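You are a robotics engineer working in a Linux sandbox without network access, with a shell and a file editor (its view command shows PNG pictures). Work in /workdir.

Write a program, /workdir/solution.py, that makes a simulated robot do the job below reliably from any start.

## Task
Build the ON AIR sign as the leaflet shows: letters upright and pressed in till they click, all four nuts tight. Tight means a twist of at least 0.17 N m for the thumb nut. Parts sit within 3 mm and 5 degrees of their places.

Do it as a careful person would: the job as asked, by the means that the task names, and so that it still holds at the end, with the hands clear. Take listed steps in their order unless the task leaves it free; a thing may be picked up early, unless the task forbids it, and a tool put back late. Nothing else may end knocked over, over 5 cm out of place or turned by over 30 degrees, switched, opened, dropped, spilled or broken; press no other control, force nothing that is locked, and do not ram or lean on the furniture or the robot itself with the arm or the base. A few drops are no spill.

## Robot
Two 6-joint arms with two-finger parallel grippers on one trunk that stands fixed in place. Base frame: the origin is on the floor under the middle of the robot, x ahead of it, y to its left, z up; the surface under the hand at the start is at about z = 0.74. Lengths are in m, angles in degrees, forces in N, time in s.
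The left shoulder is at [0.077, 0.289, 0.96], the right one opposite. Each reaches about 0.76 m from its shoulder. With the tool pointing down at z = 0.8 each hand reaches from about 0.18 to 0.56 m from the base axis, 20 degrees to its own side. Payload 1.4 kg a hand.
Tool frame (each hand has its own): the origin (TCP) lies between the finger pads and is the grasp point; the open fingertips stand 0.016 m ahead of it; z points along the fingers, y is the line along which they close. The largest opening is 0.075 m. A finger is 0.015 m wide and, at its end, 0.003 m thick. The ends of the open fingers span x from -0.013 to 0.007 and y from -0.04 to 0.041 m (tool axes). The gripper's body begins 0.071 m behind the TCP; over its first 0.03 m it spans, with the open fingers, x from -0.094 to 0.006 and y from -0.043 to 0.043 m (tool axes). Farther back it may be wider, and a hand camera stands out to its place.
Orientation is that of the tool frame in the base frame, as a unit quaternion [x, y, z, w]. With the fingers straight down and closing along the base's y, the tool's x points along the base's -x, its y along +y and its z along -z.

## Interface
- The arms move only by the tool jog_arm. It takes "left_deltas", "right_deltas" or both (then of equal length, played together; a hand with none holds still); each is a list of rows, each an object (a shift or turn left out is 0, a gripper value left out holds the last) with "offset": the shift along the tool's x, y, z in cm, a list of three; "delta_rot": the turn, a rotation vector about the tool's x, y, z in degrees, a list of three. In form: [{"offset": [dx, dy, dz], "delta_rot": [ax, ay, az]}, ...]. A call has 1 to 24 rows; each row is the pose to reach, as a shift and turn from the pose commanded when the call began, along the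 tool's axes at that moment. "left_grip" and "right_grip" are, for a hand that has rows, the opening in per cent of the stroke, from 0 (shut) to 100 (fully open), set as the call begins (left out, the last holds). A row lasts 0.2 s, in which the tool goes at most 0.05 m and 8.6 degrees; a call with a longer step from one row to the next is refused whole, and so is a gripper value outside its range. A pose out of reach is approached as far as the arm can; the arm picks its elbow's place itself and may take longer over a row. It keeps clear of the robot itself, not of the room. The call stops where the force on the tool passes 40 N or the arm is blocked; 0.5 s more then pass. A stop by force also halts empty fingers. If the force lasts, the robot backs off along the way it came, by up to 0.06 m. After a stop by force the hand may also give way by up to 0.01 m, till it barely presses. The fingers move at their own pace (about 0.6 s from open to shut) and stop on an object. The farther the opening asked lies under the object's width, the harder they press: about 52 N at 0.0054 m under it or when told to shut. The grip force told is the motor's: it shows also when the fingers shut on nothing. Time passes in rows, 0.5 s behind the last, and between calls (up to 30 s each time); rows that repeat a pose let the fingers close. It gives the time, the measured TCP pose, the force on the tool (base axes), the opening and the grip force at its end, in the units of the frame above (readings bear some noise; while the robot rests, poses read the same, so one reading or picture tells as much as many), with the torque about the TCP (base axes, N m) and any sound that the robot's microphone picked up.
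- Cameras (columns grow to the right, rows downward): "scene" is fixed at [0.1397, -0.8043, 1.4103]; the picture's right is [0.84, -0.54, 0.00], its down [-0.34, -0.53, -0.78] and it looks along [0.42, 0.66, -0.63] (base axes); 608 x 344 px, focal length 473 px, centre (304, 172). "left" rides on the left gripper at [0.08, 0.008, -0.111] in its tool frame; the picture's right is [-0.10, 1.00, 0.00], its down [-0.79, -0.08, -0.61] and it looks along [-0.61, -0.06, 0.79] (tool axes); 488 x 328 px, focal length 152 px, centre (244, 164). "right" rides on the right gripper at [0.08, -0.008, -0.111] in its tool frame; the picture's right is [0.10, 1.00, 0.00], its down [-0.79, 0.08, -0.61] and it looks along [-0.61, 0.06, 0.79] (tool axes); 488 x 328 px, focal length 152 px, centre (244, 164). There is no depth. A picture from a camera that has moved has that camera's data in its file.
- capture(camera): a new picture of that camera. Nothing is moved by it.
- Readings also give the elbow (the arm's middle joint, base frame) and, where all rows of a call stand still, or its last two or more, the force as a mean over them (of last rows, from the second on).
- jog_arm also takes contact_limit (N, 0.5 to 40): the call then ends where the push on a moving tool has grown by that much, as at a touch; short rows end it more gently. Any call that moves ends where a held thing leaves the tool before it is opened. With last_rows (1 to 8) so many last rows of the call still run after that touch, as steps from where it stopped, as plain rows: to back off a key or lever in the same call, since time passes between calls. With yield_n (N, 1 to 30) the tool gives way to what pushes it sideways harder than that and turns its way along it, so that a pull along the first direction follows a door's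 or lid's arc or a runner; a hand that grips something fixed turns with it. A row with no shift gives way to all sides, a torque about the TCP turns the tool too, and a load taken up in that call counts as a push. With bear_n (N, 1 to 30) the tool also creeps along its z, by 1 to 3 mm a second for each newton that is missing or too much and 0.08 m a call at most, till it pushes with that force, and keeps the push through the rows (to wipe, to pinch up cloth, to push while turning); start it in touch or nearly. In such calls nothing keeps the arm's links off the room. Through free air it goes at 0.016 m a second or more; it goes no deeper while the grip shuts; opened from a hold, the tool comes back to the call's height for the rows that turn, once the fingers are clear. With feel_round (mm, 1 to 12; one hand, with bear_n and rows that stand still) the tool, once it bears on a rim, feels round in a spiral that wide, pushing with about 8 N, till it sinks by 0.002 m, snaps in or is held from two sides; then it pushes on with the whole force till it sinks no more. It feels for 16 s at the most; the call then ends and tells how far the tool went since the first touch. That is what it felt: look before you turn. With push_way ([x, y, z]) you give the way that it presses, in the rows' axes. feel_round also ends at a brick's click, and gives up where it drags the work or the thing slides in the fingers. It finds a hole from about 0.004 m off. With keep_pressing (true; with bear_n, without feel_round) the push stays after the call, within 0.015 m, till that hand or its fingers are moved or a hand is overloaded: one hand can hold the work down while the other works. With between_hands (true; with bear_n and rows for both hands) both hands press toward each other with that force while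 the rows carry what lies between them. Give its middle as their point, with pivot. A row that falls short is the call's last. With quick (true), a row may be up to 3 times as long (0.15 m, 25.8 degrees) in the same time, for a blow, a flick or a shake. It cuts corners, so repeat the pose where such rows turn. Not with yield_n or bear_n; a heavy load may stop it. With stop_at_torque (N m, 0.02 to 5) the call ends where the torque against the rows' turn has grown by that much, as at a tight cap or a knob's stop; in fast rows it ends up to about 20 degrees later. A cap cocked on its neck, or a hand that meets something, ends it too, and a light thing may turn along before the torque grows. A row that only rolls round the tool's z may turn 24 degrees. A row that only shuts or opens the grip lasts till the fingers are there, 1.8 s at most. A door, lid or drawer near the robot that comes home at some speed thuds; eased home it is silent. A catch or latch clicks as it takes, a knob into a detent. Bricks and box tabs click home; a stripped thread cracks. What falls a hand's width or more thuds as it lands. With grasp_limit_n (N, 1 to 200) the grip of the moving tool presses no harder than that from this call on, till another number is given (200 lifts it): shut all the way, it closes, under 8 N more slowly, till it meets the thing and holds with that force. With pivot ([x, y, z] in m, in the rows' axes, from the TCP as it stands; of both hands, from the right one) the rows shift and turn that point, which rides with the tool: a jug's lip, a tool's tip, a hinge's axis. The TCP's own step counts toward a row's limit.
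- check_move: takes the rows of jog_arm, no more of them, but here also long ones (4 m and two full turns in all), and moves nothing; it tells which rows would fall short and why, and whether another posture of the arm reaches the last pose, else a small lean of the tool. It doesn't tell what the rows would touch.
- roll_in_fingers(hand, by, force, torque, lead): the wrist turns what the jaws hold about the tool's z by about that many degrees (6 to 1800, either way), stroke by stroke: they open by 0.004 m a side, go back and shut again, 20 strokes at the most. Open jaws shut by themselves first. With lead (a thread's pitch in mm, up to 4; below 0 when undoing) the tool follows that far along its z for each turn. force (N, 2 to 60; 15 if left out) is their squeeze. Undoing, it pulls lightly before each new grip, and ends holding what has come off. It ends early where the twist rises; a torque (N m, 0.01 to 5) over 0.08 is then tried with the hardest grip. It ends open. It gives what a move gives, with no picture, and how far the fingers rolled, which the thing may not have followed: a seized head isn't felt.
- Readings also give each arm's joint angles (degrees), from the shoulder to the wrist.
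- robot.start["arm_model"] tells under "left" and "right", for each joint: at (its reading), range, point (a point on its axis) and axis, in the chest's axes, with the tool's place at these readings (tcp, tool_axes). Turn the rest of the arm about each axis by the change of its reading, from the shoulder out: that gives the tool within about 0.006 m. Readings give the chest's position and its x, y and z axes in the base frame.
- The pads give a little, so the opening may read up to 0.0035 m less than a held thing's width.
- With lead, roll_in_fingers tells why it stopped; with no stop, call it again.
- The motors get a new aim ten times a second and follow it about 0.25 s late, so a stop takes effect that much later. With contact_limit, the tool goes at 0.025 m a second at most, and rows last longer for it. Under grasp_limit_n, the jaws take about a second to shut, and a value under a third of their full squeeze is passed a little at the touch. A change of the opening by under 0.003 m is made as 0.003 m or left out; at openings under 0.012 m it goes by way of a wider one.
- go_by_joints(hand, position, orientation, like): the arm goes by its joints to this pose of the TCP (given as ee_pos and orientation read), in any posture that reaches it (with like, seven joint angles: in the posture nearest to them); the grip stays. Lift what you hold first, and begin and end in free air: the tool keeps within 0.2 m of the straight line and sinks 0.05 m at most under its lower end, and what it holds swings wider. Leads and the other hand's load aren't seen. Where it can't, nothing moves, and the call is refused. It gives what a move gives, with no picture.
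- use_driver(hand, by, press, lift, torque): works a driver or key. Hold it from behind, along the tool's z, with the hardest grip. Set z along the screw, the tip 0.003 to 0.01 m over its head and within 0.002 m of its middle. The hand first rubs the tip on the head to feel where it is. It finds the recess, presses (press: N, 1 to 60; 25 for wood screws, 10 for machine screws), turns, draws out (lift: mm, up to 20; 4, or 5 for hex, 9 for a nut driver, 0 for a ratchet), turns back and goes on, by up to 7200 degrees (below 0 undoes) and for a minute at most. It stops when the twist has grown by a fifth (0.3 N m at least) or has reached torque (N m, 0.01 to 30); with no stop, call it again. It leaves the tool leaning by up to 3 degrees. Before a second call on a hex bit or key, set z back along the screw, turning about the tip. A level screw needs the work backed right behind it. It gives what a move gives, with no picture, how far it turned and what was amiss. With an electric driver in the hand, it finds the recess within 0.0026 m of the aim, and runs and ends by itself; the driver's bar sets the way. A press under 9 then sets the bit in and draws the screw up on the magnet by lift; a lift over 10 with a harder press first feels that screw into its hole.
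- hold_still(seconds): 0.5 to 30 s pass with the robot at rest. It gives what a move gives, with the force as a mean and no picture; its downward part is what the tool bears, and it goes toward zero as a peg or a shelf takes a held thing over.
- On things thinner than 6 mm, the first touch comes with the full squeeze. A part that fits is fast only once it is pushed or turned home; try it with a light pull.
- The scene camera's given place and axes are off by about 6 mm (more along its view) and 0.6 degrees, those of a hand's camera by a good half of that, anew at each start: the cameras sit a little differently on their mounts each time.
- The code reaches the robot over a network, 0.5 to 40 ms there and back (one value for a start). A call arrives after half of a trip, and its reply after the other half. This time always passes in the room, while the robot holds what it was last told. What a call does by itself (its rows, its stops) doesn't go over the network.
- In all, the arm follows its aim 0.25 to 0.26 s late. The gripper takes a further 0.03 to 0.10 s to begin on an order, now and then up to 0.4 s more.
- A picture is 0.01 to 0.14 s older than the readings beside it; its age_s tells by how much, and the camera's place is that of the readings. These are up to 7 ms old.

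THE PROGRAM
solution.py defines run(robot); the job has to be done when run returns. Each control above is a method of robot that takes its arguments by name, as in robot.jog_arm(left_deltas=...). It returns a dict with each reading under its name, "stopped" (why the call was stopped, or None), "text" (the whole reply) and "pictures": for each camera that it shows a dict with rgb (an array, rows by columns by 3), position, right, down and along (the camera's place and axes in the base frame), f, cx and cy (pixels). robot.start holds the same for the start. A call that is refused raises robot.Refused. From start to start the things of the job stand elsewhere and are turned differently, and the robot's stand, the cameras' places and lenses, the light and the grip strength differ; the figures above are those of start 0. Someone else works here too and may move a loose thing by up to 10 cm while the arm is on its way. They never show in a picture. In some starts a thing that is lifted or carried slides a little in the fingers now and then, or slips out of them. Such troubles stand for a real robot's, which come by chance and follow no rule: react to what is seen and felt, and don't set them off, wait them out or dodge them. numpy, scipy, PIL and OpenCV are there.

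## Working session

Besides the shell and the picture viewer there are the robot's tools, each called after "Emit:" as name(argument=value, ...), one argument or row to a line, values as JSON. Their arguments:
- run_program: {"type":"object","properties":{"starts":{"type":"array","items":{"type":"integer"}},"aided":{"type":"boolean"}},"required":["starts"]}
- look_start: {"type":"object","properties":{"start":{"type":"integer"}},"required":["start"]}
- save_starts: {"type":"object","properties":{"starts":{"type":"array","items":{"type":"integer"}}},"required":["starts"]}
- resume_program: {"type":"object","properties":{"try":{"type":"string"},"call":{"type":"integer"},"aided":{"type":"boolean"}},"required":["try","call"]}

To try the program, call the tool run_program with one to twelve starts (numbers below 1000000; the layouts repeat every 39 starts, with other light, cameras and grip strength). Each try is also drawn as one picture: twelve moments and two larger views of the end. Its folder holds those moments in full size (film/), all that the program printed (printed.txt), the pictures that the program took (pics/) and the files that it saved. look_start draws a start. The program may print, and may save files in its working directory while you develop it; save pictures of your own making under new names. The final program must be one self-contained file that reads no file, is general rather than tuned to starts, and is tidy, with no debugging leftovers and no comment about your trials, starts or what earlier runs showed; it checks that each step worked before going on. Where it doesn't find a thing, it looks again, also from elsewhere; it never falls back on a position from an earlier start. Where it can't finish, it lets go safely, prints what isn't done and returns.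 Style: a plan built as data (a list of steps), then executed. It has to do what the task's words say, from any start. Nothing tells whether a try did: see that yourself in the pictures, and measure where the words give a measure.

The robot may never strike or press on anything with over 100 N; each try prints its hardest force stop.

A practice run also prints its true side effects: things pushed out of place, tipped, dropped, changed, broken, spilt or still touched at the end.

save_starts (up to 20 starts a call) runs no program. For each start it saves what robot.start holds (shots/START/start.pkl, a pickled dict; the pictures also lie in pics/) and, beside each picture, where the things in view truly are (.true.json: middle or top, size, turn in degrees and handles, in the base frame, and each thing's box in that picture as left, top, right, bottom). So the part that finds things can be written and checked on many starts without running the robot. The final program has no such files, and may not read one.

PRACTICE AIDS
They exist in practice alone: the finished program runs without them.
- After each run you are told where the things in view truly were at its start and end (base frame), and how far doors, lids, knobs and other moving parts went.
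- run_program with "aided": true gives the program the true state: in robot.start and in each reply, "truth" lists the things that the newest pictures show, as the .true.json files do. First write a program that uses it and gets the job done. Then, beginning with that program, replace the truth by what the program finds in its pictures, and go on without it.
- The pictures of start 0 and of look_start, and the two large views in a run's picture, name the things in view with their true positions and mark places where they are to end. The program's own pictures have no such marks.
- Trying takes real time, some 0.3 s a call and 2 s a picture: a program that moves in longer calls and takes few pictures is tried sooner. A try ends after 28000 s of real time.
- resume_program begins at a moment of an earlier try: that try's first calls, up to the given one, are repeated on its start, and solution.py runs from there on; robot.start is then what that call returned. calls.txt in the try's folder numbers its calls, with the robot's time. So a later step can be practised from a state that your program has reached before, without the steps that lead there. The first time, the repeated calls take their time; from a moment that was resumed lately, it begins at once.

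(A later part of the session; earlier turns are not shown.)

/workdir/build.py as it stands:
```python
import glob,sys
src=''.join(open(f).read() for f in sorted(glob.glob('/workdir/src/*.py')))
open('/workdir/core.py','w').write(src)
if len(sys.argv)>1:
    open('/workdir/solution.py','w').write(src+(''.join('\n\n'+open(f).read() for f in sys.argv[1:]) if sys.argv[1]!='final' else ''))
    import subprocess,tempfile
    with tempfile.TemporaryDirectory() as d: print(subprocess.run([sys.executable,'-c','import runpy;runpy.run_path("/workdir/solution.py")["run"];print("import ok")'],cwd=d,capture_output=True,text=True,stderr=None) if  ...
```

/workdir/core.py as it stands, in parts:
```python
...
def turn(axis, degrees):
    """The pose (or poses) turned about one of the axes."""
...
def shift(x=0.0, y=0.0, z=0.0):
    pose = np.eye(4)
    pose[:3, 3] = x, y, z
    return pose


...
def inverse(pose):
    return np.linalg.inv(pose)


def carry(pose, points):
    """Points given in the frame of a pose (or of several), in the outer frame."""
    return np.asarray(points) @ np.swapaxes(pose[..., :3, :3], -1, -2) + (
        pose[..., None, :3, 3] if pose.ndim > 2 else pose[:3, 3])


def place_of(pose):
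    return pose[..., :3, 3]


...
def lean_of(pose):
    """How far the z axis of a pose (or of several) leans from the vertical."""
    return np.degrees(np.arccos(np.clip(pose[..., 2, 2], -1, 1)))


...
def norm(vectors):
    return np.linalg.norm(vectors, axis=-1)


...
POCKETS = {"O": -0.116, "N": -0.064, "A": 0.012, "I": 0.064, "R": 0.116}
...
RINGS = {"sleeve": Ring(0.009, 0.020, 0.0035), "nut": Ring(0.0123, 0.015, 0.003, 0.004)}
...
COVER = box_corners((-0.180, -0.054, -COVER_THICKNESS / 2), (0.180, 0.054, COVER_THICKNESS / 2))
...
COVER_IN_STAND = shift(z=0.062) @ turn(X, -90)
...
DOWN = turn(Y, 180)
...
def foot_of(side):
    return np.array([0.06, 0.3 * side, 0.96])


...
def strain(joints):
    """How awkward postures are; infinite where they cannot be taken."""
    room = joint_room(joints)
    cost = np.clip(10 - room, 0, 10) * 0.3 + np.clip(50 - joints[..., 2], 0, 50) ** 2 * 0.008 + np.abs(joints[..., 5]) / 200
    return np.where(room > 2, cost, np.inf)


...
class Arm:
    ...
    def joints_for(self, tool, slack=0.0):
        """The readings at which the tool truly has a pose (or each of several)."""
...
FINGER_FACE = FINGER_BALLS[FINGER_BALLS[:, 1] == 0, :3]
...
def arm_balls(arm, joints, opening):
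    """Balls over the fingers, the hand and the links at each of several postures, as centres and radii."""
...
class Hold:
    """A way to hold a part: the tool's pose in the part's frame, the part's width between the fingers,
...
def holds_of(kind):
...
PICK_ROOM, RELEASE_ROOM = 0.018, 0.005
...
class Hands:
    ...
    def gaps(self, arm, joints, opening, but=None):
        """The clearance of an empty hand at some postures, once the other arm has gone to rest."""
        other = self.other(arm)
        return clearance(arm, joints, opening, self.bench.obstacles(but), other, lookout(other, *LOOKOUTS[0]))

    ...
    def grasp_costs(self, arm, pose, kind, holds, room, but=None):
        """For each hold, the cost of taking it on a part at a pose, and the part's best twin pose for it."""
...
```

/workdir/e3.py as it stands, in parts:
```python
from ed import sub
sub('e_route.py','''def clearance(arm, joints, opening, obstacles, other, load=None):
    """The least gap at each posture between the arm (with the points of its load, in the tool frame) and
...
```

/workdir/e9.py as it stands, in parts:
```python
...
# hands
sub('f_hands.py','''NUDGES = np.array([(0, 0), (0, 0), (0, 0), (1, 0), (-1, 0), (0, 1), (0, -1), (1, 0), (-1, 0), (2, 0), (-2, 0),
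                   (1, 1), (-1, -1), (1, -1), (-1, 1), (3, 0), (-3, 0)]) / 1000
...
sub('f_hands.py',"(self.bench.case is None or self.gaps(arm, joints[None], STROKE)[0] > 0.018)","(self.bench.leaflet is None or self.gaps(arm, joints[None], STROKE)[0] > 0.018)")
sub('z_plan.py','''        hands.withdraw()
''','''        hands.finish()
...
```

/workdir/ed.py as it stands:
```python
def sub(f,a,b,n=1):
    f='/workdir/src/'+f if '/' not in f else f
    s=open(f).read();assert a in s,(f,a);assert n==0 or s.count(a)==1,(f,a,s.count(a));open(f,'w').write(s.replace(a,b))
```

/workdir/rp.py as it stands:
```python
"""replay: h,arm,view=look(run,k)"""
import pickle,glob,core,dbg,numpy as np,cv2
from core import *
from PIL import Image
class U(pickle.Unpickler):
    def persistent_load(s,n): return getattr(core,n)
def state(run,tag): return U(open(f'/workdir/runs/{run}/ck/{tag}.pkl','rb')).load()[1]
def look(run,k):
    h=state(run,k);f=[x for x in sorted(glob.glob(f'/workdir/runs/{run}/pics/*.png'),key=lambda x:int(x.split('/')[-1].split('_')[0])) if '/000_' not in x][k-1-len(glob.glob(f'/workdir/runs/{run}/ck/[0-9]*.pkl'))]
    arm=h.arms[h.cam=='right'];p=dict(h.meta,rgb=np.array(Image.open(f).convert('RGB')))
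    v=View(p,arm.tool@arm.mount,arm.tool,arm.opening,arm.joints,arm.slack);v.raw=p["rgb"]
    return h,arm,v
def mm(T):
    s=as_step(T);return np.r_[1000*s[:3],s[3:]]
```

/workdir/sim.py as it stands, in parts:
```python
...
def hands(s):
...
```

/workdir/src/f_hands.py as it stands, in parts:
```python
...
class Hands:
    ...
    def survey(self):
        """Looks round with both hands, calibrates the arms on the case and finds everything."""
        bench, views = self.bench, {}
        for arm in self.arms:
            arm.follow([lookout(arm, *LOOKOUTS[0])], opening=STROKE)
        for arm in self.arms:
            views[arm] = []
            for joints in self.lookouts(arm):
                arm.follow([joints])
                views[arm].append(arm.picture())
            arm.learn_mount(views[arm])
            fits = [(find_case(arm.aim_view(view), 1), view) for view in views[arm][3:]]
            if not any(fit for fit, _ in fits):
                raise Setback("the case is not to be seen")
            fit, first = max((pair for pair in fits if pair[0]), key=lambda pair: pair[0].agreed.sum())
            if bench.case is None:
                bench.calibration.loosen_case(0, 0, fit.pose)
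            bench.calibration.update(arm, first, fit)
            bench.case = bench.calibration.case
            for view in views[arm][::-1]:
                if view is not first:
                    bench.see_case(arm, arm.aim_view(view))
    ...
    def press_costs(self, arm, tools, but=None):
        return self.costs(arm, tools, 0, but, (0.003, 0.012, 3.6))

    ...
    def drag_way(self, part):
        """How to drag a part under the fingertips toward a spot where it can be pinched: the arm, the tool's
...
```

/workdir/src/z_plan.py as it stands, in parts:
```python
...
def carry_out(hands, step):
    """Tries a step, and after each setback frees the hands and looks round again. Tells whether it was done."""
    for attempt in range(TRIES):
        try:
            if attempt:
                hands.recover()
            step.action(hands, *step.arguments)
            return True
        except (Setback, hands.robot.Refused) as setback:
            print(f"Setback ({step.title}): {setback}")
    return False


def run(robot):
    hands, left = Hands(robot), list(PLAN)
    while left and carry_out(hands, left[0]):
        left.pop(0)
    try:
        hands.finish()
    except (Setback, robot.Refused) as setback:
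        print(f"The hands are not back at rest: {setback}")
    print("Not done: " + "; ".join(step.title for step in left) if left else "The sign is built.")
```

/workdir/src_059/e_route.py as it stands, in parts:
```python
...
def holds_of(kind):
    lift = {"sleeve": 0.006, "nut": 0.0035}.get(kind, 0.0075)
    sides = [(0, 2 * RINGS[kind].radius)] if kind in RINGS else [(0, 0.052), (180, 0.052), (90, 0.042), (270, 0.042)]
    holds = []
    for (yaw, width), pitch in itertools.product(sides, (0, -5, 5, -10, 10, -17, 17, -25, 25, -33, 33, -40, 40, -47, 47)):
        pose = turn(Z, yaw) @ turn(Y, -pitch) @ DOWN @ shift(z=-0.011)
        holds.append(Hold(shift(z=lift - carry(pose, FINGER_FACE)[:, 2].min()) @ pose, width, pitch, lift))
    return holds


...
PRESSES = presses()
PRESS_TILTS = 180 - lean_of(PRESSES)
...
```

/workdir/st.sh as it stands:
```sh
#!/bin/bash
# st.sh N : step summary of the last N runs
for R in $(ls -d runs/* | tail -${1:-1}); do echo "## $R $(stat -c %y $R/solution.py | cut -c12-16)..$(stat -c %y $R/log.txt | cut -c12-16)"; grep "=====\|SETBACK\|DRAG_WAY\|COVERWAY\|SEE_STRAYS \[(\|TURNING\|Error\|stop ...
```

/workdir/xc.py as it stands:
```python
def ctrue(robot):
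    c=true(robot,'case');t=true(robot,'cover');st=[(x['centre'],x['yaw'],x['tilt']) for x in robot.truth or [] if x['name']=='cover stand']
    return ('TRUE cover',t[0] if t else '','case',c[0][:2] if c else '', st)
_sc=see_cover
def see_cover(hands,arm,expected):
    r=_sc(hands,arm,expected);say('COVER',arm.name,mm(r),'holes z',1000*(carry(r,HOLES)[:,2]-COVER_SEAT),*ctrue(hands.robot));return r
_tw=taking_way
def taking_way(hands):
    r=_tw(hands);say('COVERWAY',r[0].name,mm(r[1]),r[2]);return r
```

```bash
cd /workdir && cat src/a_geometry.py
```

```text
"""Builds the ON AIR sign: five letter tiles, four sleeves, the clear cover, four thumb nuts.

The hand cameras first calibrate both arms on the sign case and find the parts. Each part is then
picked, measured in the fingers, set on its place by sight and feel, and checked.
Poses are 4 x 4 matrices in the base frame; lengths are in metres and angles in degrees.
"""
import functools
import itertools
from dataclasses import dataclass

import cv2
import numpy as np
from scipy import ndimage, spatial, special
from scipy.spatial.transform import Rotation

# ---------------------------------------------------------------------------------------------
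# Poses
# ---------------------------------------------------------------------------------------------

X, Y, Z = 0, 1, 2


def turn(axis, degrees):
    """The pose (or poses) turned about one of the axes."""
    angle = np.radians(degrees)
    pose = np.zeros(np.shape(angle) + (4, 4))
    i, j = (axis + 1) % 3, (axis + 2) % 3
    pose[..., axis, axis] = pose[..., 3, 3] = 1.0
    pose[..., i, i] = pose[..., j, j] = np.cos(angle)
    pose[..., j, i], pose[..., i, j] = np.sin(angle), -np.sin(angle)
    return pose


def shift(x=0.0, y=0.0, z=0.0):
    pose = np.eye(4)
    pose[:3, 3] = x, y, z
    return pose


def frame(rotation, position):
    pose = shift(*position)
    pose[:3, :3] = rotation
    return pose


def small_motion(step):
    """The pose for three shifts followed by a rotation vector in degrees."""
    return frame(Rotation.from_rotvec(step[3:], degrees=True).as_matrix(), step[:3])


def as_step(pose):
    """The inverse of small_motion, for one pose or several."""
    rotation = Rotation.from_matrix(pose[..., :3, :3]).as_rotvec(degrees=True)
    return np.concatenate([pose[..., :3, 3], rotation], axis=-1)


def inverse(pose):
    return np.linalg.inv(pose)


def carry(pose, points):
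    """Points given in the frame of a pose (or of several), in the outer frame."""
    return np.asarray(points) @ np.swapaxes(pose[..., :3, :3], -1, -2) + (
        pose[..., None, :3, 3] if pose.ndim > 2 else pose[:3, 3])


def place_of(pose):
    return pose[..., :3, 3]


def yaw_of(pose):
    return np.degrees(np.arctan2(pose[1, 0], pose[0, 0]))


def lean_of(pose):
    """How far the z axis of a pose (or of several) leans from the vertical."""
    return np.degrees(np.arccos(np.clip(pose[..., 2, 2], -1, 1)))


def wrapped(degrees, period=360.0):
    return (degrees + period / 2) % period - period / 2


def norm(vectors):
    return np.linalg.norm(vectors, axis=-1)


def flat_gap(a, b):
    """The distance between two poses, seen from above."""
    return norm(a[:2, 3] - b[:2, 3])


def between(a, b, count):
    """Poses in even steps from a (left out) to b."""
    step = as_step(inverse(a) @ b)
    return np.array([a @ small_motion(step * (i + 1) / count) for i in range(count)])


def box_corners(low, high):
    return np.array(list(itertools.product(*zip(low, high))), float)


def circle(radius, z, count=24):
    angle = np.linspace(0, 2 * np.pi, count, endpoint=False)
    return np.c_[radius * np.cos(angle), radius * np.sin(angle), np.full(count, z)]


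def along(line, spacing):
    """Points about `spacing` apart on a polyline, and the line's direction at each."""
    points, directions = [], []
    for a, b in zip(line[:-1], line[1:]):
        count = max(1, round(norm(b - a) / spacing))
        points.append(a + np.outer((np.arange(count) + 0.5) / count, b - a))
        directions.append(np.tile((b - a) / (norm(b - a) + 1e-12), (count, 1)))
    return np.vstack(points), np.vstack(directions)


# ---------------------------------------------------------------------------------------------
# The kit. Each part's origin is under its middle; x runs along the words, y up the letters.
# ---------------------------------------------------------------------------------------------

TABLE, TABLE_EDGE = 0.74, 0.175
CASE_TOP = 0.022
CASE = box_corners((-0.180, -0.054, 0.0043), (0.180, 0.054, CASE_TOP))
POCKET_FLOOR = 0.018
POCKETS = {"O": -0.116, "N": -0.064, "A": 0.012, "I": 0.064, "R": 0.116}
PADS = np.array([(x, y, 0.0181) for x in (-0.00836, 0.00836) for y in (-0.0132, 0.0132)])
PAD_WIDTH = 0.008
STUDS = [(x, y) for x in (-0.162, 0.162) for y in (0.036, -0.036)]
STUD_TOP = 0.057
STUD_RADIUS = 0.003
THREAD_START, THREAD_PITCH = 0.052, 0.001

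TILE_HEIGHT = 0.014
TILE = box_corners((-0.021, -0.026, 0), (0.021, 0.026, TILE_HEIGHT))
TUBE_HEIGHT = 0.0169
TUBE_WIDTH = 0.0052
STROKES_MM = {
    "O": [[(12 * np.cos(a), 18 * np.sin(a)) for a in np.linspace(0, 2 * np.pi, 25)]],
    "N": [[(-11, -18), (-11, 18), (11, -18), (11, 18)]],
    "A": [[(-13, -18), (0, 18), (13, -18)], [(-8.5, -6), (8.5, -6)]],
    "I": [[(0, -18), (0, 18)], [(-8, 18), (8, 18)], [(-8, -18), (8, -18)]],
    "R": [[(-11, -18), (-11, 18), (2, 18), (8, 15.5), (11, 9), (8, 2), (2, -1), (-11, -1)],
          [(-1, -1), (11, -18)]],
}
STROKES = {letter: [np.c_[np.array(line) / 1000, np.full(len(line), TUBE_HEIGHT)] for line in lines]
           for letter, lines in STROKES_MM.items()}
SAME_UPSIDE_DOWN = "ONI"
LETTER_COLOURS = {"O": (0.95, 0.37, 0.37), "N": (1.05, 0.65, 0.35), "A": (1.12, 1.03, 0.42),
                  "I": (0.43, 0.87, 0.52), "R": (0.40, 0.68, 1.09)}
BRASS = (1.0, 0.65, 0.15)


@dataclass(frozen=True)
class Ring:
    """A round part with a bore; below `waist` it narrows to a collar."""
    radius: float
    height: float
    bore: float
    waist: float = 0.0


RINGS = {"sleeve": Ring(0.009, 0.020, 0.0035), "nut": Ring(0.0123, 0.015, 0.003, 0.004)}

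COVER_THICKNESS = 0.005
COVER_WEIGHT = 2.3
COVER = box_corners((-0.180, -0.054, -COVER_THICKNESS / 2), (0.180, 0.054, COVER_THICKNESS / 2))
PANE = box_corners((-0.1755, -0.0495, COVER_THICKNESS / 2), (0.1755, 0.0495, COVER_THICKNESS / 2))[::2]
BORDER = [box_corners((*low, COVER[0, 2]), (*high, COVER[-1, 2])) * (sign, sign, 1) for sign in (-1, 1)
          for low, high in (((-0.18, 0.049), (0.18, 0.054)), ((0.175, -0.054), (0.18, 0.054)))]
COVER_IN_STAND = shift(z=0.062) @ turn(X, -90)
COVER_SEAT = CASE_TOP + RINGS["sleeve"].height
NUT_SEAT = 0.046
STAND = box_corners((-0.102, -0.028, 0), (0.102, 0.028, 0.024))
LEAFLET = box_corners((0, -0.215, 0), (0.04, 0.215, 0.305))
LEAFLET_LEAN = 30

# ---------------------------------------------------------------------------------------------
# The arms as built. Joints: base, shoulder, elbow, wrist pitch, wrist yaw, wrist roll.
# ---------------------------------------------------------------------------------------------

SIDES = {"left": 1.0, "right": -1.0}
UPPER_ARM, FOREARM, WRIST, HAND = (0, 0, 0.264), (0.245, 0, 0.06), (0, 0, -0.074), (-0.044, 0, -0.1663)
JOINT_LOW = np.array([-100.0, -88, 19, -88, 2, -118])
JOINT_HIGH = np.array([100.0, 118, 175, 88, 178, 118])
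DOWN = turn(Y, 180)
STROKE = 0.075


def foot_of(side):
    return np.array([0.06, 0.3 * side, 0.96])


def forward(side, joints):
    """The tool pose, and the places of shoulder, elbow, wrist pitch and wrist yaw."""
    q = np.moveaxis(np.asarray(joints, float), -1, 0)
    shoulder = shift(*foot_of(side)) @ turn(Z, -side * q[0]) @ shift(0.02)
    elbow = shoulder @ turn(Y, q[1]) @ shift(*UPPER_ARM)
    pitch = elbow @ turn(Y, q[2] - 90) @ shift(*FOREARM)
    yaw = pitch @ turn(Y, q[3] - 90) @ shift(*WRIST)
    tool = yaw @ turn(X, side * (q[4] - 90)) @ turn(Z, side * q[5]) @ shift(*HAND) @ DOWN
    return tool, np.stack([place_of(link) for link in (shoulder, elbow, pitch, yaw)], axis=-2)


def backward(side, tool):
    """The joint angles for a tool pose (or several); NaN where it is out of reach."""
    wrist = tool @ DOWN @ inverse(shift(*HAND))
    x, y, z = np.moveaxis(place_of(wrist) - foot_of(side), -1, 0)
    heading = np.degrees(np.arctan2(y, x))
    local = turn(Z, -heading) @ wrist
    yaw = np.arcsin(np.clip(-local[..., 1, 2], -1, 1))
    pitch = np.arctan2(local[..., 0, 2], local[..., 2, 2])
    roll = np.arctan2(local[..., 1, 0], local[..., 1, 1])
    out, up = np.hypot(x, y) - 0.02 - WRIST[2] * np.sin(pitch), z - WRIST[2] * np.cos(pitch)
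    upper, fore = norm(UPPER_ARM), norm(FOREARM)
    cosine = (out ** 2 + up ** 2 - upper ** 2 - fore ** 2) / (2 * upper * fore)
    bend = np.arccos(np.where(np.abs(cosine) < 1, cosine, np.nan))
    shoulder = np.degrees(np.arctan2(out, up) - np.arctan2(fore * np.sin(bend), upper + fore * cosine))
    elbow = np.degrees(bend + np.arctan2(FOREARM[2], FOREARM[0]))
    return np.stack([-side * heading, shoulder, elbow, np.degrees(pitch) - shoulder - elbow + 180,
                     90 + side * np.degrees(yaw), side * np.degrees(roll)], axis=-1)


def joint_room(joints):
    """Degrees left to the nearest joint limit; negative where a pose cannot be reached."""
    room = np.minimum(joints - JOINT_LOW, JOINT_HIGH - joints).min(axis=-1)
    return np.nan_to_num(room, nan=-99.0)


def strain(joints):
    """How awkward postures are; infinite where they cannot be taken."""
    room = joint_room(joints)
    cost = np.clip(10 - room, 0, 10) * 0.3 + np.clip(50 - joints[..., 2], 0, 50) ** 2 * 0.008 + np.abs(joints[..., 5]) / 200
    return np.where(room > 2, cost, np.inf)


def gravity_load(side, joints):
    """The torque of the arm's own weight on each joint, roughly."""
    tool, links = forward(side, joints)
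    shoulder, elbow, pitch, yaw = np.moveaxis(links, -2, 0)
    middles = [(shoulder + elbow) / 2, (elbow + pitch) / 2, (pitch + yaw) / 2, yaw + 0.06 * tool[..., :3, 2]]
    weights = [11.8, 9.8, 3.9, 8.8]
    heading = turn(Z, -side * np.asarray(joints)[..., 0])
    outward, across = heading[..., :3, 0], heading[..., :3, 1]
    load = np.zeros(np.shape(joints))
    for joint, pivot in enumerate((shoulder, elbow, pitch)):
        lever = sum(w * (middle - pivot) for w, middle in zip(weights[joint:], middles[joint:]))
        load[..., joint + 1] = (lever * outward).sum(-1)
    yaw_axis = np.cross(across, (pitch - yaw) / norm(WRIST))
    load[..., 4] = side * (np.cross(middles[3] - yaw, (0, 0, -weights[3])) * yaw_axis).sum(-1)
    return load


def camera_mount(side):
    """Where the hand camera is meant to sit in the tool frame."""
    right, down, ahead = (-0.0973 * side, 0.9953, 0), (-0.787, -0.0768 * side, -0.6122), (-0.6094, -0.0598 * side, 0.7906)
    return frame(Rotation.from_matrix(np.array([right, down, ahead]).T).as_matrix(), (0.0803, 0.0079 * side, -0.1106))


# A finger's outline in the tool frame, with y counted outward from its gripping face.
FINGER_FRONT = np.array([(5.9, 3.5, 10), (6.2, 4.7, 2), (5.2, 7.4, -9), (6.5, 8.9, -17), (6.0, 14.5, -29),
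                         (6.0, 20.8, -44)]) / 1000
FINGER_BACK = np.array([(-6.3, 0.2, 14), (-11.7, 0.2, 8), (-18.4, 0.2, 0), (-29.4, 1.0, -12),
                        (-39.8, 1.7, -23.5)]) / 1000
FINGER = np.array([(-8, 0, 17), (5, 0, 17), (-8, 3, 17), (5, 3, 17), (6, 22, -43), (6, 26, -71), (6, 0, -71),
                   (-94, 0, -71), (-94, 26, -71)]) / 1000
GRIPPER_BODY = box_corners((-0.094, -0.043, -0.101), (0.007, 0.043, -0.060))


def on_finger(points, sign, opening):
    """Points of a finger's outline in the tool frame, for the finger on one side."""
    return (points + (0, opening / 2, 0)) * (1, sign, 1)
```

```bash
cd /workdir && python3 build.py && cat > z47.py <<'E'
from sim import *
import sim,sys
from rp import state
def H(s,dx=0.012):
    h=sim.hands(s);b=h.bench;S=shift(dx)
    b.case=S@b.case;b.stand=S@b.stand;b.depth+=dx
    for p in b.loose: p.pose=S@p.pose
    return h
def best(h,p,holds=None):
    holds=holds or holds_of(p.kind)
    c=[(h.grasp_costs(a,p.pose,p.kind,holds,PICK_ROOM,p)[0]) for a in h.arms];i=np.unravel_index(np.argmin(c),np.shape(c))
    return round(float(np.min(c)),1),'LR'[i[0]],holds[i[1]].pitch
if __name__=='__main__':
  for s in range(39):
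    h=H(s);b=h.bench;out=[]
    for kind in list(POCKETS)+['sleeve','nut']:
        if kind=='nut': b.cover_in_stand=False
        ps=[p for p in b.loose if p.kind==kind]
        while ps:
            r=[best(h,p) for p in ps];k=int(np.argmin([x[0] for x in r]));p=ps.pop(k)
            if r[k][0]>8:
                allp=b.loose;b.loose=[p];alone=best(h,p);cv=b.cover_in_stand;b.cover_in_stand=False;nocover=best(h,p);b.cover_in_stand=cv;b.loose=allp
                loc=carry(inverse(b.stand),place_of(p.pose))
                out.append(f'{kind} {1000*place_of(p.pose)[:2]} stand{1000*loc[:2]} {r[k]} alone {alone} nocover {nocover}')
            b.loose.remove(p)
    if out: print(s,*out,sep='\n   ')
E
python3 z47.py 2>&1 | tail -60
```

```text
0
   nut [ 756. -182.] stand[117.19 117.98] (inf, 'L', 0) alone (inf, 'L', 0) nocover (inf, 'L', 0)
1
   I [612. 241.] stand[-101.41  112.35] (inf, 'L', 0) alone (inf, 'L', 0) nocover (0.0, 'L', 40)
   sleeve [556.  -6.] stand[141.08  39.25] (inf, 'L', 0) alone (inf, 'L', 0) nocover (0.0, 'L', 40)
4
   A [596. 132.] stand[-105.34  106.74] (inf, 'L', 0) alone (inf, 'L', 0) nocover (0.1, 'L', 47)
10
   A [797. 125.] stand[-100.33  225.56] (inf, 'L', 0) alone (inf, 'L', 0) nocover (inf, 'L', 0)
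13
   N [729.  37.] stand[-151.43   80.37] (inf, 'L', 0) alone (inf, 'L', 0) nocover (inf, 'L', 0)
   nut [730. -60.] stand[-54.46  83.06] (inf, 'L', 0) alone (inf, 'L', 0) nocover (inf, 'L', 0)
14
   sleeve [ 673. -241.] stand[220.82  19.96] (8.3, 'R', 47) alone (8.3, 'R', 47) nocover (0.1, 'R', 40)
17
   I [730. 294.] stand[-186.61  126.94] (inf, 'L', 0) alone (inf, 'L', 0) nocover (inf, 'L', 0)
   nut [727. 121.] stand[-14.01 114.89] (inf, 'L', 0) alone (inf, 'L', 0) nocover (inf, 'L', 0)
22
   N [684.  88.] stand[-99. 154.] (inf, 'L', 0) alone (inf, 'L', 0) nocover (0.0, 'L', 47)
25
   A [722. -33.] stand[-37.14 111.36] (inf, 'L', 0) alone (inf, 'L', 0) nocover (inf, 'L', 0)
27
   N [590. 120.] stand[-129.16   83.56] (inf, 'L', 0) alone (inf, 'L', 0) nocover (0.0, 'L', 47)
28
   sleeve [ 585. -192.] stand[151.71  39.36] (inf, 'L', 0) alone (inf, 'L', 0) nocover (0.0, 'R', 40)
29
   N [628. 109.] stand[-27.41  80.53] (inf, 'L', 0) alone (inf, 'L', 0) nocover (0.2, 'L', 47)
   R [642. 313.] stand[-231.62   90.97] (inf, 'L', 0) alone (inf, 'L', 0) nocover (0.1, 'L', 47)
30
   A [673.  35.] stand[-28.  86.] (inf, 'L', 0) alone (inf, 'L', 0) nocover (inf, 'L', 0)
   R [740. 245.] stand[-238.  153.] (inf, 'L', 0) alone (inf, 'L', 0) nocover (inf, 'L', 0)
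34
   A [610.  75.] stand[-27.09  84.  ] (inf, 'L', 0) alone (inf, 'L', 0) nocover (0.2, 'L', 47)
```

```bash
cd /workdir && cat > z48.py <<'E'
from z47 import *
def holds2(kind,pitches,rolls=(0,)):
    lift = {"sleeve": 0.006, "nut": 0.0035}.get(kind, 0.0075);w=2*RINGS[kind].radius;out=[]
    for pitch in pitches:
      for r in rolls:
        pose = turn(X,r)@turn(Y, -pitch) @ DOWN @ shift(z=-0.011)
        out.append(Hold(shift(z=lift - carry(pose, FINGER_FACE)[:, 2].min()) @ pose, w, (pitch,r), lift))
    return out
for s,xy in ((1,(.556,-.006)),(28,(.585,-.192)),(0,(.756,-.182)),(13,(.73,-.06)),(17,(.727,.121))):
    h=H(s);b=h.bench;p=min(b.loose,key=lambda p:norm(p.pose[:2,3]-xy));b.cover_in_stand=p.kind!='nut'
    for alone in (0,1):
      if alone: b.loose=[p]
      for rolls in ((0,),(-10,10),(-20,20)):
        hs=holds2(p.kind,range(-85,86,5),rolls);best=[]
        for a in h.arms:
            tools=(p.pose@turn(Z,np.arange(0,360,5)))[None]@np.array([x.pose for x in hs])[:,None]
            J=a.joints_for(tools);ok=np.isfinite(strain(J))
            if ok.any():
                g=np.full(ok.shape,-1.);g[ok]=h.gaps(a,J[ok],hs[0].width+.014,p);i=np.unravel_index(np.argmax(g-strain(J).clip(max=99)*.001),g.shape)
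                best.append((a.name,hs[i[0]].pitch,5*i[1],round(g[i]*1000,1),round(strain(J[i]).item(),1)))
        print(s,p.kind,alone,best)
E
python3 z48.py 2>&1 | tail -40; ./st.sh 20 | grep -A1 "060_start28\|060_start17"
```

```text
1 sleeve 0 [('left', (-30, 0), np.int64(190), np.float64(-4.5), 3.0), ('right', (-65, 0), np.int64(25), np.float64(-0.9), 0.5)]
1 sleeve 0 [('left', (-55, -10), np.int64(185), np.float64(-2.7), 1.1), ('right', (-55, 10), np.int64(30), np.float64(-2.7), 0.5)]
1 sleeve 0 [('left', (10, -20), np.int64(115), np.float64(0.1), 1.5), ('right', (10, 20), np.int64(110), np.float64(0.4), 2.8)]
1 sleeve 1 [('left', (-30, 0), np.int64(190), np.float64(-4.5), 3.0), ('right', (-65, 0), np.int64(25), np.float64(-0.9), 0.5)]
1 sleeve 1 [('left', (-55, -10), np.int64(185), np.float64(-2.7), 1.1), ('right', (-55, 10), np.int64(30), np.float64(-2.7), 0.5)]
1 sleeve 1 [('left', (10, -20), np.int64(115), np.float64(0.1), 1.5), ('right', (10, 20), np.int64(110), np.float64(0.4), 2.8)]
28 sleeve 0 [('left', (60, 0), np.int64(220), np.float64(-22.4), 0.3), ('right', (10, 0), np.int64(265), np.float64(2.6), 2.3)]
28 sleeve 0 [('left', (55, 10), np.int64(215), np.float64(-17.3), 2.9), ('right', (10, 10), np.int64(265), np.float64(2.6), 0.7)]
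28 sleeve 0 [('left', (55, 20), np.int64(215), np.float64(-16.3), 2.4), ('right', (10, 20), np.int64(265), np.float64(1.0), 0.2)]
28 sleeve 1 [('left', (60, 0), np.int64(220), np.float64(-22.4), 0.3), ('right', (10, 0), np.int64(265), np.float64(2.6), 2.3)]
28 sleeve 1 [('left', (55, 10), np.int64(215), np.float64(-17.3), 2.9), ('right', (10, 10), np.int64(265), np.float64(2.6), 0.7)]
28 sleeve 1 [('left', (55, 20), np.int64(215), np.float64(-16.3), 2.4), ('right', (10, 20), np.int64(265), np.float64(1.0), 0.2)]
0 nut 0 [('right', (50, 0), np.int64(340), np.float64(1.2), 4.8)]
0 nut 0 [('right', (50, -10), np.int64(345), np.float64(1.1), 2.3)]
0 nut 0 [('right', (50, -20), np.int64(0), np.float64(-2.6), 0.5)]
0 nut 1 [('right', (50, 0), np.int64(340), np.float64(1.2), 4.8)]
0 nut 1 [('right', (50, -10), np.int64(345), np.float64(1.1), 2.3)]
0 nut 1 [('right', (50, -20), np.int64(0), np.float64(-2.6), 0.5)]
13 nut 0 [('left', (75, 0), np.int64(280), np.float64(-65.1), 2.8), ('right', (55, 0), np.int64(340), np.float64(-14.3), 1.5)]
13 nut 0 [('left', (75, -10), np.int64(285), np.float64(-64.5), 2.6), ('right', (55, -10), np.int64(340), np.float64(-14.6), 0.5)]
13 nut 0 [('left', (70, 20), np.int64(265), np.float64(-50.2), 6.2), ('right', (55, -20), np.int64(340), np.float64(-15.0), 0.2)]
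13 nut 1 [('left', (75, 0), np.int64(280), np.float64(-65.1), 2.8), ('right', (55, 0), np.int64(340), np.float64(-14.3), 1.5)]
13 nut 1 [('left', (75, -10), np.int64(285), np.float64(-64.5), 2.6), ('right', (55, -10), np.int64(340), np.float64(-14.6), 0.5)]
13 nut 1 [('left', (70, 20), np.int64(265), np.float64(-50.2), 6.2), ('right', (55, -20), np.int64(340), np.float64(-15.0), 0.2)]
17 nut 0 [('left', (55, 0), np.int64(225), np.float64(-11.4), 0.3)]
17 nut 0 [('left', (50, 10), np.int64(215), np.float64(1.1), 1.6)]
17 nut 0 [('left', (50, 20), np.int64(215), np.float64(-2.6), 0.2)]
17 nut 1 [('left', (55, 0), np.int64(225), np.float64(-11.4), 0.3)]
17 nut 1 [('left', (50, 10), np.int64(215), np.float64(1.1), 1.6)]
17 nut 1 [('left', (50, 20), np.int64(215), np.float64(-2.6), 0.2)]
## runs/060_start17 03:57..04:26
[0] ! the case is not to be seen < survey [1]  #88 stopped (left hand): the held thing left the tool ! the arm was stopped on its way < fit_letter lower travel go SEE_STRAYS [('O', ([497.03, 205.03, 759.34]), 'lean 10')]  [2] [3] [4] DRAG_WAY ('I', ([0.72, 0.29]), 'left', 'tilt 42', ([-41.57, 17.22]))  ! nothing was felt where something should be < fit_letter fetch drag touch DRAG_WAY ('I', ([0.72, 0.29]), 'left', 'tilt 49', ([-53.03, 53.03]))  ! nothing was felt where something should be < fit_letter fetch drag touch DRAG_WAY ('I', ([0.72, 0.29]), 'left', 'tilt 49', ([-53.03, 53.03]))  ! nothing was felt where something should be < fit_letter fetch drag touch DRAG_WAY ('I', ([0.72, 0.29]), 'left', 'tilt 49', ([-40.18, 97.01]))  ! nothing was felt where something should be < fit_letter fetch drag touch DRAG_WAY ('I', ([0.72, 0.29]), 'left', 'tilt 42', ([-45.92, 110.87]))  [5] [6] [7] [8] [9] [10] COVERWAY left [-20. -46. 0. -90. -0. -0.] 12 [11] TURNING left 21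 pitch 0 [12] TURNING left 21 pitch 0 [13]  #811 stopped (right hand): the held thing left the tool ! the arm was stopped on its way < fit_nut lower travel go TURNING right 21 pitch 10 [14] DRAG_WAY ('nut', ([0.72, 0.12]), 'left', 'tilt 42', ([-21.21, 21.21]))  ! nothing was felt where something should be < fit_nut fetch drag touch DRAG_WAY ('nut', ([0.72, 0.12]), 'left', 'tilt 49', ([-27.72, 11.48]))  ! nothing was felt where something should be < fit_nut fetch drag touch DRAG_WAY ('nut', ([0.72, 0.11]), 'left', 'tilt 42', ([-27.72, 11.48]))  ! no nut is to be seen < fit_nut fetch sure_parts TURNING right 21 pitch 0 
--
## runs/060_start28 03:57..04:13
[0] [1] [2] [3] [4] [5] [6] [7] ! the sleeve is not where it was < fit_sleeve fetch pick find [8] [9] DRAG_WAY ('sleeve', ([ 0.58, -0.19]), 'right', 'tilt 42', ([-28.7 , -69.29]))  ! no sleeve is to be seen < fit_sleeve fetch sure_parts [10] COVERWAY left [-20. -46.72 0. 29.58 110.4 110.4 ] 4 [11] TURNING left 21 pitch 0 [12] TURNING left 21 pitch 0 [13] TURNING right 21 pitch 0 [14] TURNING right 21 pitch 0 
```

```bash
cd /workdir && cat > z49.py <<'E'
from z47 import *
from rp import state
h=state('060_start1','s9');b=h.bench;b.unpressed=False;p=[p for p in b.loose if p.kind=='sleeve'][0]
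print(1000*carry(inverse(b.stand),place_of(p.pose)),1000*carry(inverse(b.leaflet),place_of(p.pose)))
def holds2(kind,pitches,rolls=(0,),lift=.006):
    w=2*RINGS[kind].radius;out=[]
    for pitch in pitches:
      for r in rolls:
        pose = turn(X,r)@turn(Y, -pitch) @ DOWN @ shift(z=-0.011)
        out.append(Hold(shift(z=lift - carry(pose, FINGER_FACE)[:, 2].min()) @ pose, w, (pitch,r), lift))
    return out
for lift in (.006,.011):
 for room in (.018,.012,.008):
  for rolls in ((0,),(-8,8),(-15,15)):
    hs=holds2(p.kind,range(-75,76,5),rolls,lift);best=[]
    for a in h.arms:
        tools=(p.pose@turn(Z,np.arange(0,360,5)))[None]@np.array([x.pose for x in hs])[:,None]
        J=a.joints_for(tools);ok=np.isfinite(strain(J))
        g=np.full(ok.shape,-1.);g[ok]=h.gaps(a,J[ok],hs[0].width+room,p);i=np.unravel_index(np.argmax(g-strain(J).clip(max=99)*.001),g.shape)
        C,R,_=arm_balls(a,J[i][None],hs[0].width+room);loc=carry(inverse(b.stand@COVER_IN_STAND),C[0]);o=np.maximum(COVER[0]-loc,loc-COVER[-1]);d=norm(o.clip(0))-R;k=d.argmin()
        best.append(f"{a.name} {hs[i[0]].pitch} yaw {5*i[1]} gap {g[i]*1000:.1f} strain {strain(J[i]).item():.1f} cover {1000*d[k]:.1f} ball {1000*carry(inverse(tools[i]),C[0,k])} r{1000*R[k]:.0f}")
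    print(lift,room,*best,sep=' | ')
E
python3 z49.py 2>&1 | tail -40
```

```text
[-140.89  -39.28   -0.  ] [-110.78 -108.18  -63.96]
0.006 | 0.018 | left (-30, 0) yaw 80 gap -4.7 strain 3.1 cover -0.7 ball [  6.08  40.03 -54.95] r5 | right (-70, 0) yaw 280 gap 0.2 strain 1.5 cover 4.4 ball [  5.93 -32.93 -30.2 ] r4
0.006 | 0.018 | left (50, -8) yaw 270 gap -3.2 strain 0.7 cover 0.8 ball [  5.95 -40.05 -54.93] r5 | right (-65, 8) yaw 280 gap -3.1 strain 0.5 cover 1.3 ball [  5.9  -32.92 -30.19] r4
0.006 | 0.018 | left (-35, -15) yaw 65 gap -3.6 strain 2.3 cover 0.4 ball [  6.08  40.01 -54.95] r5 | right (-50, 15) yaw 285 gap -6.5 strain 0.5 cover -0.6 ball [  5.85 -32.94 -30.16] r4
0.006 | 0.012 | left (-30, 0) yaw 80 gap -4.0 strain 3.1 cover -0.0 ball [  0.08  36.03 -75.95] r12 | right (-65, 0) yaw 280 gap 2.0 strain 1.6 cover 7.1 ball [  5.91 -29.92 -30.2 ] r4
0.006 | 0.012 | left (-50, -8) yaw 75 gap -1.5 strain 1.7 cover 4.8 ball [  0.06  36.02 -75.93] r12 | right (-60, 8) yaw 280 gap -1.5 strain 0.5 cover 3.6 ball [  5.88 -29.92 -30.18] r4
0.006 | 0.012 | left (-35, -15) yaw 65 gap -2.1 strain 2.3 cover 1.9 ball [  0.08  36.   -75.95] r12 | right (-50, 15) yaw 285 gap -5.7 strain 0.5 cover 1.4 ball [  5.85 -34.95 -42.16] r4
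0.006 | 0.008 | left (-30, 0) yaw 80 gap -4.0 strain 3.1 cover -0.0 ball [  0.08  36.03 -75.95] r12 | right (-65, 0) yaw 280 gap 2.0 strain 1.6 cover 9.1 ball [  5.91 -27.92 -30.2 ] r4
0.006 | 0.008 | left (-50, -8) yaw 75 gap -1.0 strain 1.7 cover 4.8 ball [  0.06  36.02 -75.93] r12 | right (-55, -8) yaw 275 gap -1.0 strain 1.0 cover 5.8 ball [  5.89 -32.91 -42.18] r4
0.006 | 0.008 | left (-35, -15) yaw 65 gap -2.1 strain 2.3 cover 1.9 ball [  0.08  36.   -75.95] r12 | right (50, 15) yaw 85 gap -2.2 strain 2.1 cover 2.0 ball [  6.1   32.88 -42.17] r4
0.011 | 0.018 | left (-35, 0) yaw 80 gap -3.7 strain 2.4 cover 0.5 ball [  6.07  40.03 -54.95] r5 | right (-75, 0) yaw 280 gap 0.5 strain 1.1 cover 4.9 ball [  5.95 -32.93 -30.21] r4
0.011 | 0.018 | left (-55, -8) yaw 75 gap -0.4 strain 2.6 cover 4.6 ball [  6.05  40.02 -54.93] r5 | right (-75, 8) yaw 280 gap -1.6 strain 0.5 cover 3.1 ball [  5.94 -32.93 -30.21] r4
0.011 | 0.018 | left (-60, -15) yaw 75 gap -1.5 strain 0.7 cover 2.9 ball [  6.05  40.02 -54.92] r5 | right (-60, 15) yaw 285 gap -2.3 strain 0.8 cover 1.7 ball [  5.88 -32.95 -30.19] r4
0.011 | 0.012 | left (-35, 0) yaw 80 gap -3.4 strain 2.4 cover 1.5 ball [  0.07  36.03 -75.95] r12 | right (-75, 0) yaw 280 gap 3.4 strain 1.1 cover 7.7 ball [  5.95 -29.93 -30.21] r4
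0.011 | 0.012 | left (-55, -8) yaw 75 gap 1.6 strain 2.6 cover 7.1 ball [  0.05  36.02 -75.93] r12 | right (-65, 8) yaw 280 gap 0.2 strain 0.5 cover 4.2 ball [  5.9  -29.92 -30.19] r4
0.011 | 0.012 | left (-60, -15) yaw 75 gap -1.0 strain 0.7 cover 5.2 ball [  0.05  36.02 -75.92] r12 | right (-55, 15) yaw 285 gap -0.7 strain 0.5 cover 3.4 ball [  5.86 -29.94 -30.17] r4
0.011 | 0.008 | left (-35, 0) yaw 80 gap -2.5 strain 2.4 cover 1.5 ball [  0.07  36.03 -75.95] r12 | right (-70, 0) yaw 280 gap 5.2 strain 1.4 cover 9.3 ball [  5.93 -27.93 -30.21] r4
0.011 | 0.008 | left (-55, -8) yaw 75 gap 3.1 strain 2.6 cover 7.1 ball [  0.05  36.02 -75.93] r12 | right (-65, 8) yaw 280 gap 1.9 strain 0.5 cover 6.2 ball [  5.9  -27.92 -30.19] r4
0.011 | 0.008 | left (-60, -15) yaw 75 gap -1.0 strain 0.7 cover 5.2 ball [  0.05  36.02 -75.92] r12 | right (-55, 15) yaw 285 gap -0.2 strain 0.5 cover 5.1 ball [  5.86 -32.95 -42.17] r4
```

```bash
cd /workdir && grep -h "^TAKE" runs/0[4-6]*/log.txt | awk '{print $3,$4}' | sort | uniq -c | sort -k3 | tr '\n' ';' ; cp -r src src_062; python3 - <<'E'
from ed import sub
sub('e_route.py',"-33, 33, -40, 40, -47, 47)","-33, 33, -40, 40, 47)")
sub('f_hands.py',"""        for arm in self.arms:
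            costs = self.press_costs(arm, shift(*top) @ PRESSES, part) + PRESS_TILTS / 30
            usable = np.argsort(costs)[:min(np.isfinite(costs).sum(), 120)]
            for index in usable[::len(usable) // 15 + 1]:
                along_way = np.full(free.shape, np.inf)
                along_way[free] = self.press_costs(arm, np.array([shift(*(top + by)) for by in shifts[free]]) @ PRESSES[index], part)
                along_way = np.maximum.accumulate(along_way, axis=1) + costs[index] + 30 * norm(shifts)
                for spot in map(tuple, np.argwhere(np.isfinite(along_way) & (norm(shifts) > 0.02))):
                    if along_way[spot] < ways.get(spot, (np.inf,))[0]:
                        ways[spot] = along_way[spot], arm, PRESSES[index], shifts[spot]
""","""        for arm, nearer in itertools.product(self.arms, (0, 0.006, 0.012) if part.kind in POCKETS else (0,)):
            inward = (foot_of(arm.side) - top)[:2]
            presses = shift(*(nearer * inward / norm(inward))) @ PRESSES
            costs = self.press_costs(arm, shift(*top) @ presses, part) + PRESS_TILTS / 30 + 500 * nearer
            usable = np.argsort(costs)[:min(np.isfinite(costs).sum(), 120)]
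            for index in usable[::len(usable) // 15 + 1]:
                along_way = np.full(free.shape, np.inf)
                along_way[free] = self.press_costs(arm, np.array([shift(*(top + by)) for by in shifts[free]]) @ presses[index], part)
                along_way = np.maximum.accumulate(along_way, axis=1) + costs[index] + 30 * norm(shifts)
                for spot in map(tuple, np.argwhere(np.isfinite(along_way) & (norm(shifts) > 0.02))):
                    if along_way[spot] < ways.get(spot, (np.inf,))[0]:
                        ways[spot] = along_way[spot], arm, presses[index], shifts[spot]
""")
sub('z_plan.py',"except (Setback, hands.robot.Refused) as setback:","except (Setback, hands.robot.Refused, ValueError) as setback:")
sub('z_plan.py',"except (Setback, robot.Refused) as setback:","except (Setback, robot.Refused, ValueError) as setback:")
E
python3 build.py; cat > z50.py <<'E'
from z47 import *
from rp import state
import time
def show(h,p):
    t=time.time();r=h.drag_way(p)
    print(p.kind,1000*place_of(p.pose)[:2],r and (r[0].name,'tilt %.0f'%(180-lean_of(r[1])),1000*r[2][:2],'J',r[0].joints_for(shift(*place_of(p.pose))@shift(z=.019)@r[1])),'%.1fs'%(time.time()-t))
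h=state('060_start10','s3');show(h,[p for p in h.bench.loose if p.kind=='A'][0])
for s,k in ((10,'A'),(25,'A'),(30,'A'),(30,'R'),(29,'N'),(29,'R'),(34,'A')):
    h=H(s);print(s,end=' ');show(h,[p for p in h.bench.loose if p.kind==k][0])
E
python3 z50.py 2>&1 | tail
```

```text
      1 'N', -10,;      1 'R', -10,;      1 'nut', -10,;      2 'I', -10,;      2 'O', -10,;      2 'sleeve', -10,;      3 'A', -10,;      1 'N', -17,;      1 'O', -17,;      2 'sleeve', -17,;      3 'I', -17,;      3 'R', -17,;      6 'nut', -17,;      1 'N', -25,;      3 'sleeve', -25,;      1 'N', -33,;      1 'sleeve', -33,;      1 'O', -5,;      3 'I', -5,;      3 'N', -5,;      3 'nut', -5,;      4 'R', -5,;     11 'sleeve', -5,;     16 'A', 0,;     17 'N', 0,;     21 'I', 0,;     25 'R', 0,;     28 'O', 0,;     66 'nut', 0,;     77 'sleeve', 0,;      1 'O', 10,;      1 'R', 10,;      1 'nut', 10,;      2 'N', 10,;      3 'I', 10,;      5 'A', 10,;      2 'R', 17,;      3 'N', 17,;      4 'sleeve', 17,;      5 'I', 17,;      5 'O', 17,;      5 'nut', 17,;      6 'A', 17,;      1 'A', 25,;      1 'nut', 25,;      1 'sleeve', 25,;      3 'O', 25,;      1 'I', 33,;      1 'O', 33,;      2 'R', 33,;      2 'nut', 33,;      2 'sleeve', 33,;      4 'N', 33,;      1 'A', 40,;      1 'N', 40,;      1 'O', 40,;      1 'nut', 40,;      1 'sleeve', 40,;      2 'I', 40,;      2 'R', 40,;      1 'sleeve', 47,;      2 'A', 47,;      2 'nut', 47,;      1 'O', 5,;      2 'I', 5,;      2 'R', 5,;      2 'nut', 5,;      3 'sleeve', 5,;      4 'A', 5,;      4 'N', 5,;A [803.47 126.88] ('left', 'tilt 56', array([-63.14, 152.44]), 'J', array([ 13.28,  90.13,  24.44,  11.09,  75.49, -85.04])) 0.2s
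10 A [797. 125.] ('left', 'tilt 56', array([-57.4 , 138.58]), 'J', array([ 13.91,  82.89,  37.74,   3.32,  76.46, -83.96])) 0.4s
25 A [722. -33.] None 0.2s
30 A [673.  35.] None 0.3s
30 R [740. 245.] ('left', 'tilt 49', array([-21.21,  21.21]), 'J', array([ 5.57, 71.51, 49.18,  9.49, 94.18,  3.74])) 0.7s
29 N [628. 109.] ('left', 'tilt 35', array([  0., 120.]), 'J', array([ 6.39, 76.26, 40.13, 45.84, 58.53, 76.24])) 0.7s
29 R [642. 313.] ('left', 'tilt 28', array([-11.48,  27.72]), 'J', array([-5.63, 65.53, 51.41, 36.86, 78.21,  7.  ])) 0.8s
34 A [610.  75.] ('left', 'tilt 21', array([ 0., 75.]), 'J', array([14.05, 70.68, 44.95, 48.97, 74.61, 91.08])) 0.8s
```

```bash
cd /workdir && python3 build.py dev.py xc.py xr.py
```

```text
import ok
```

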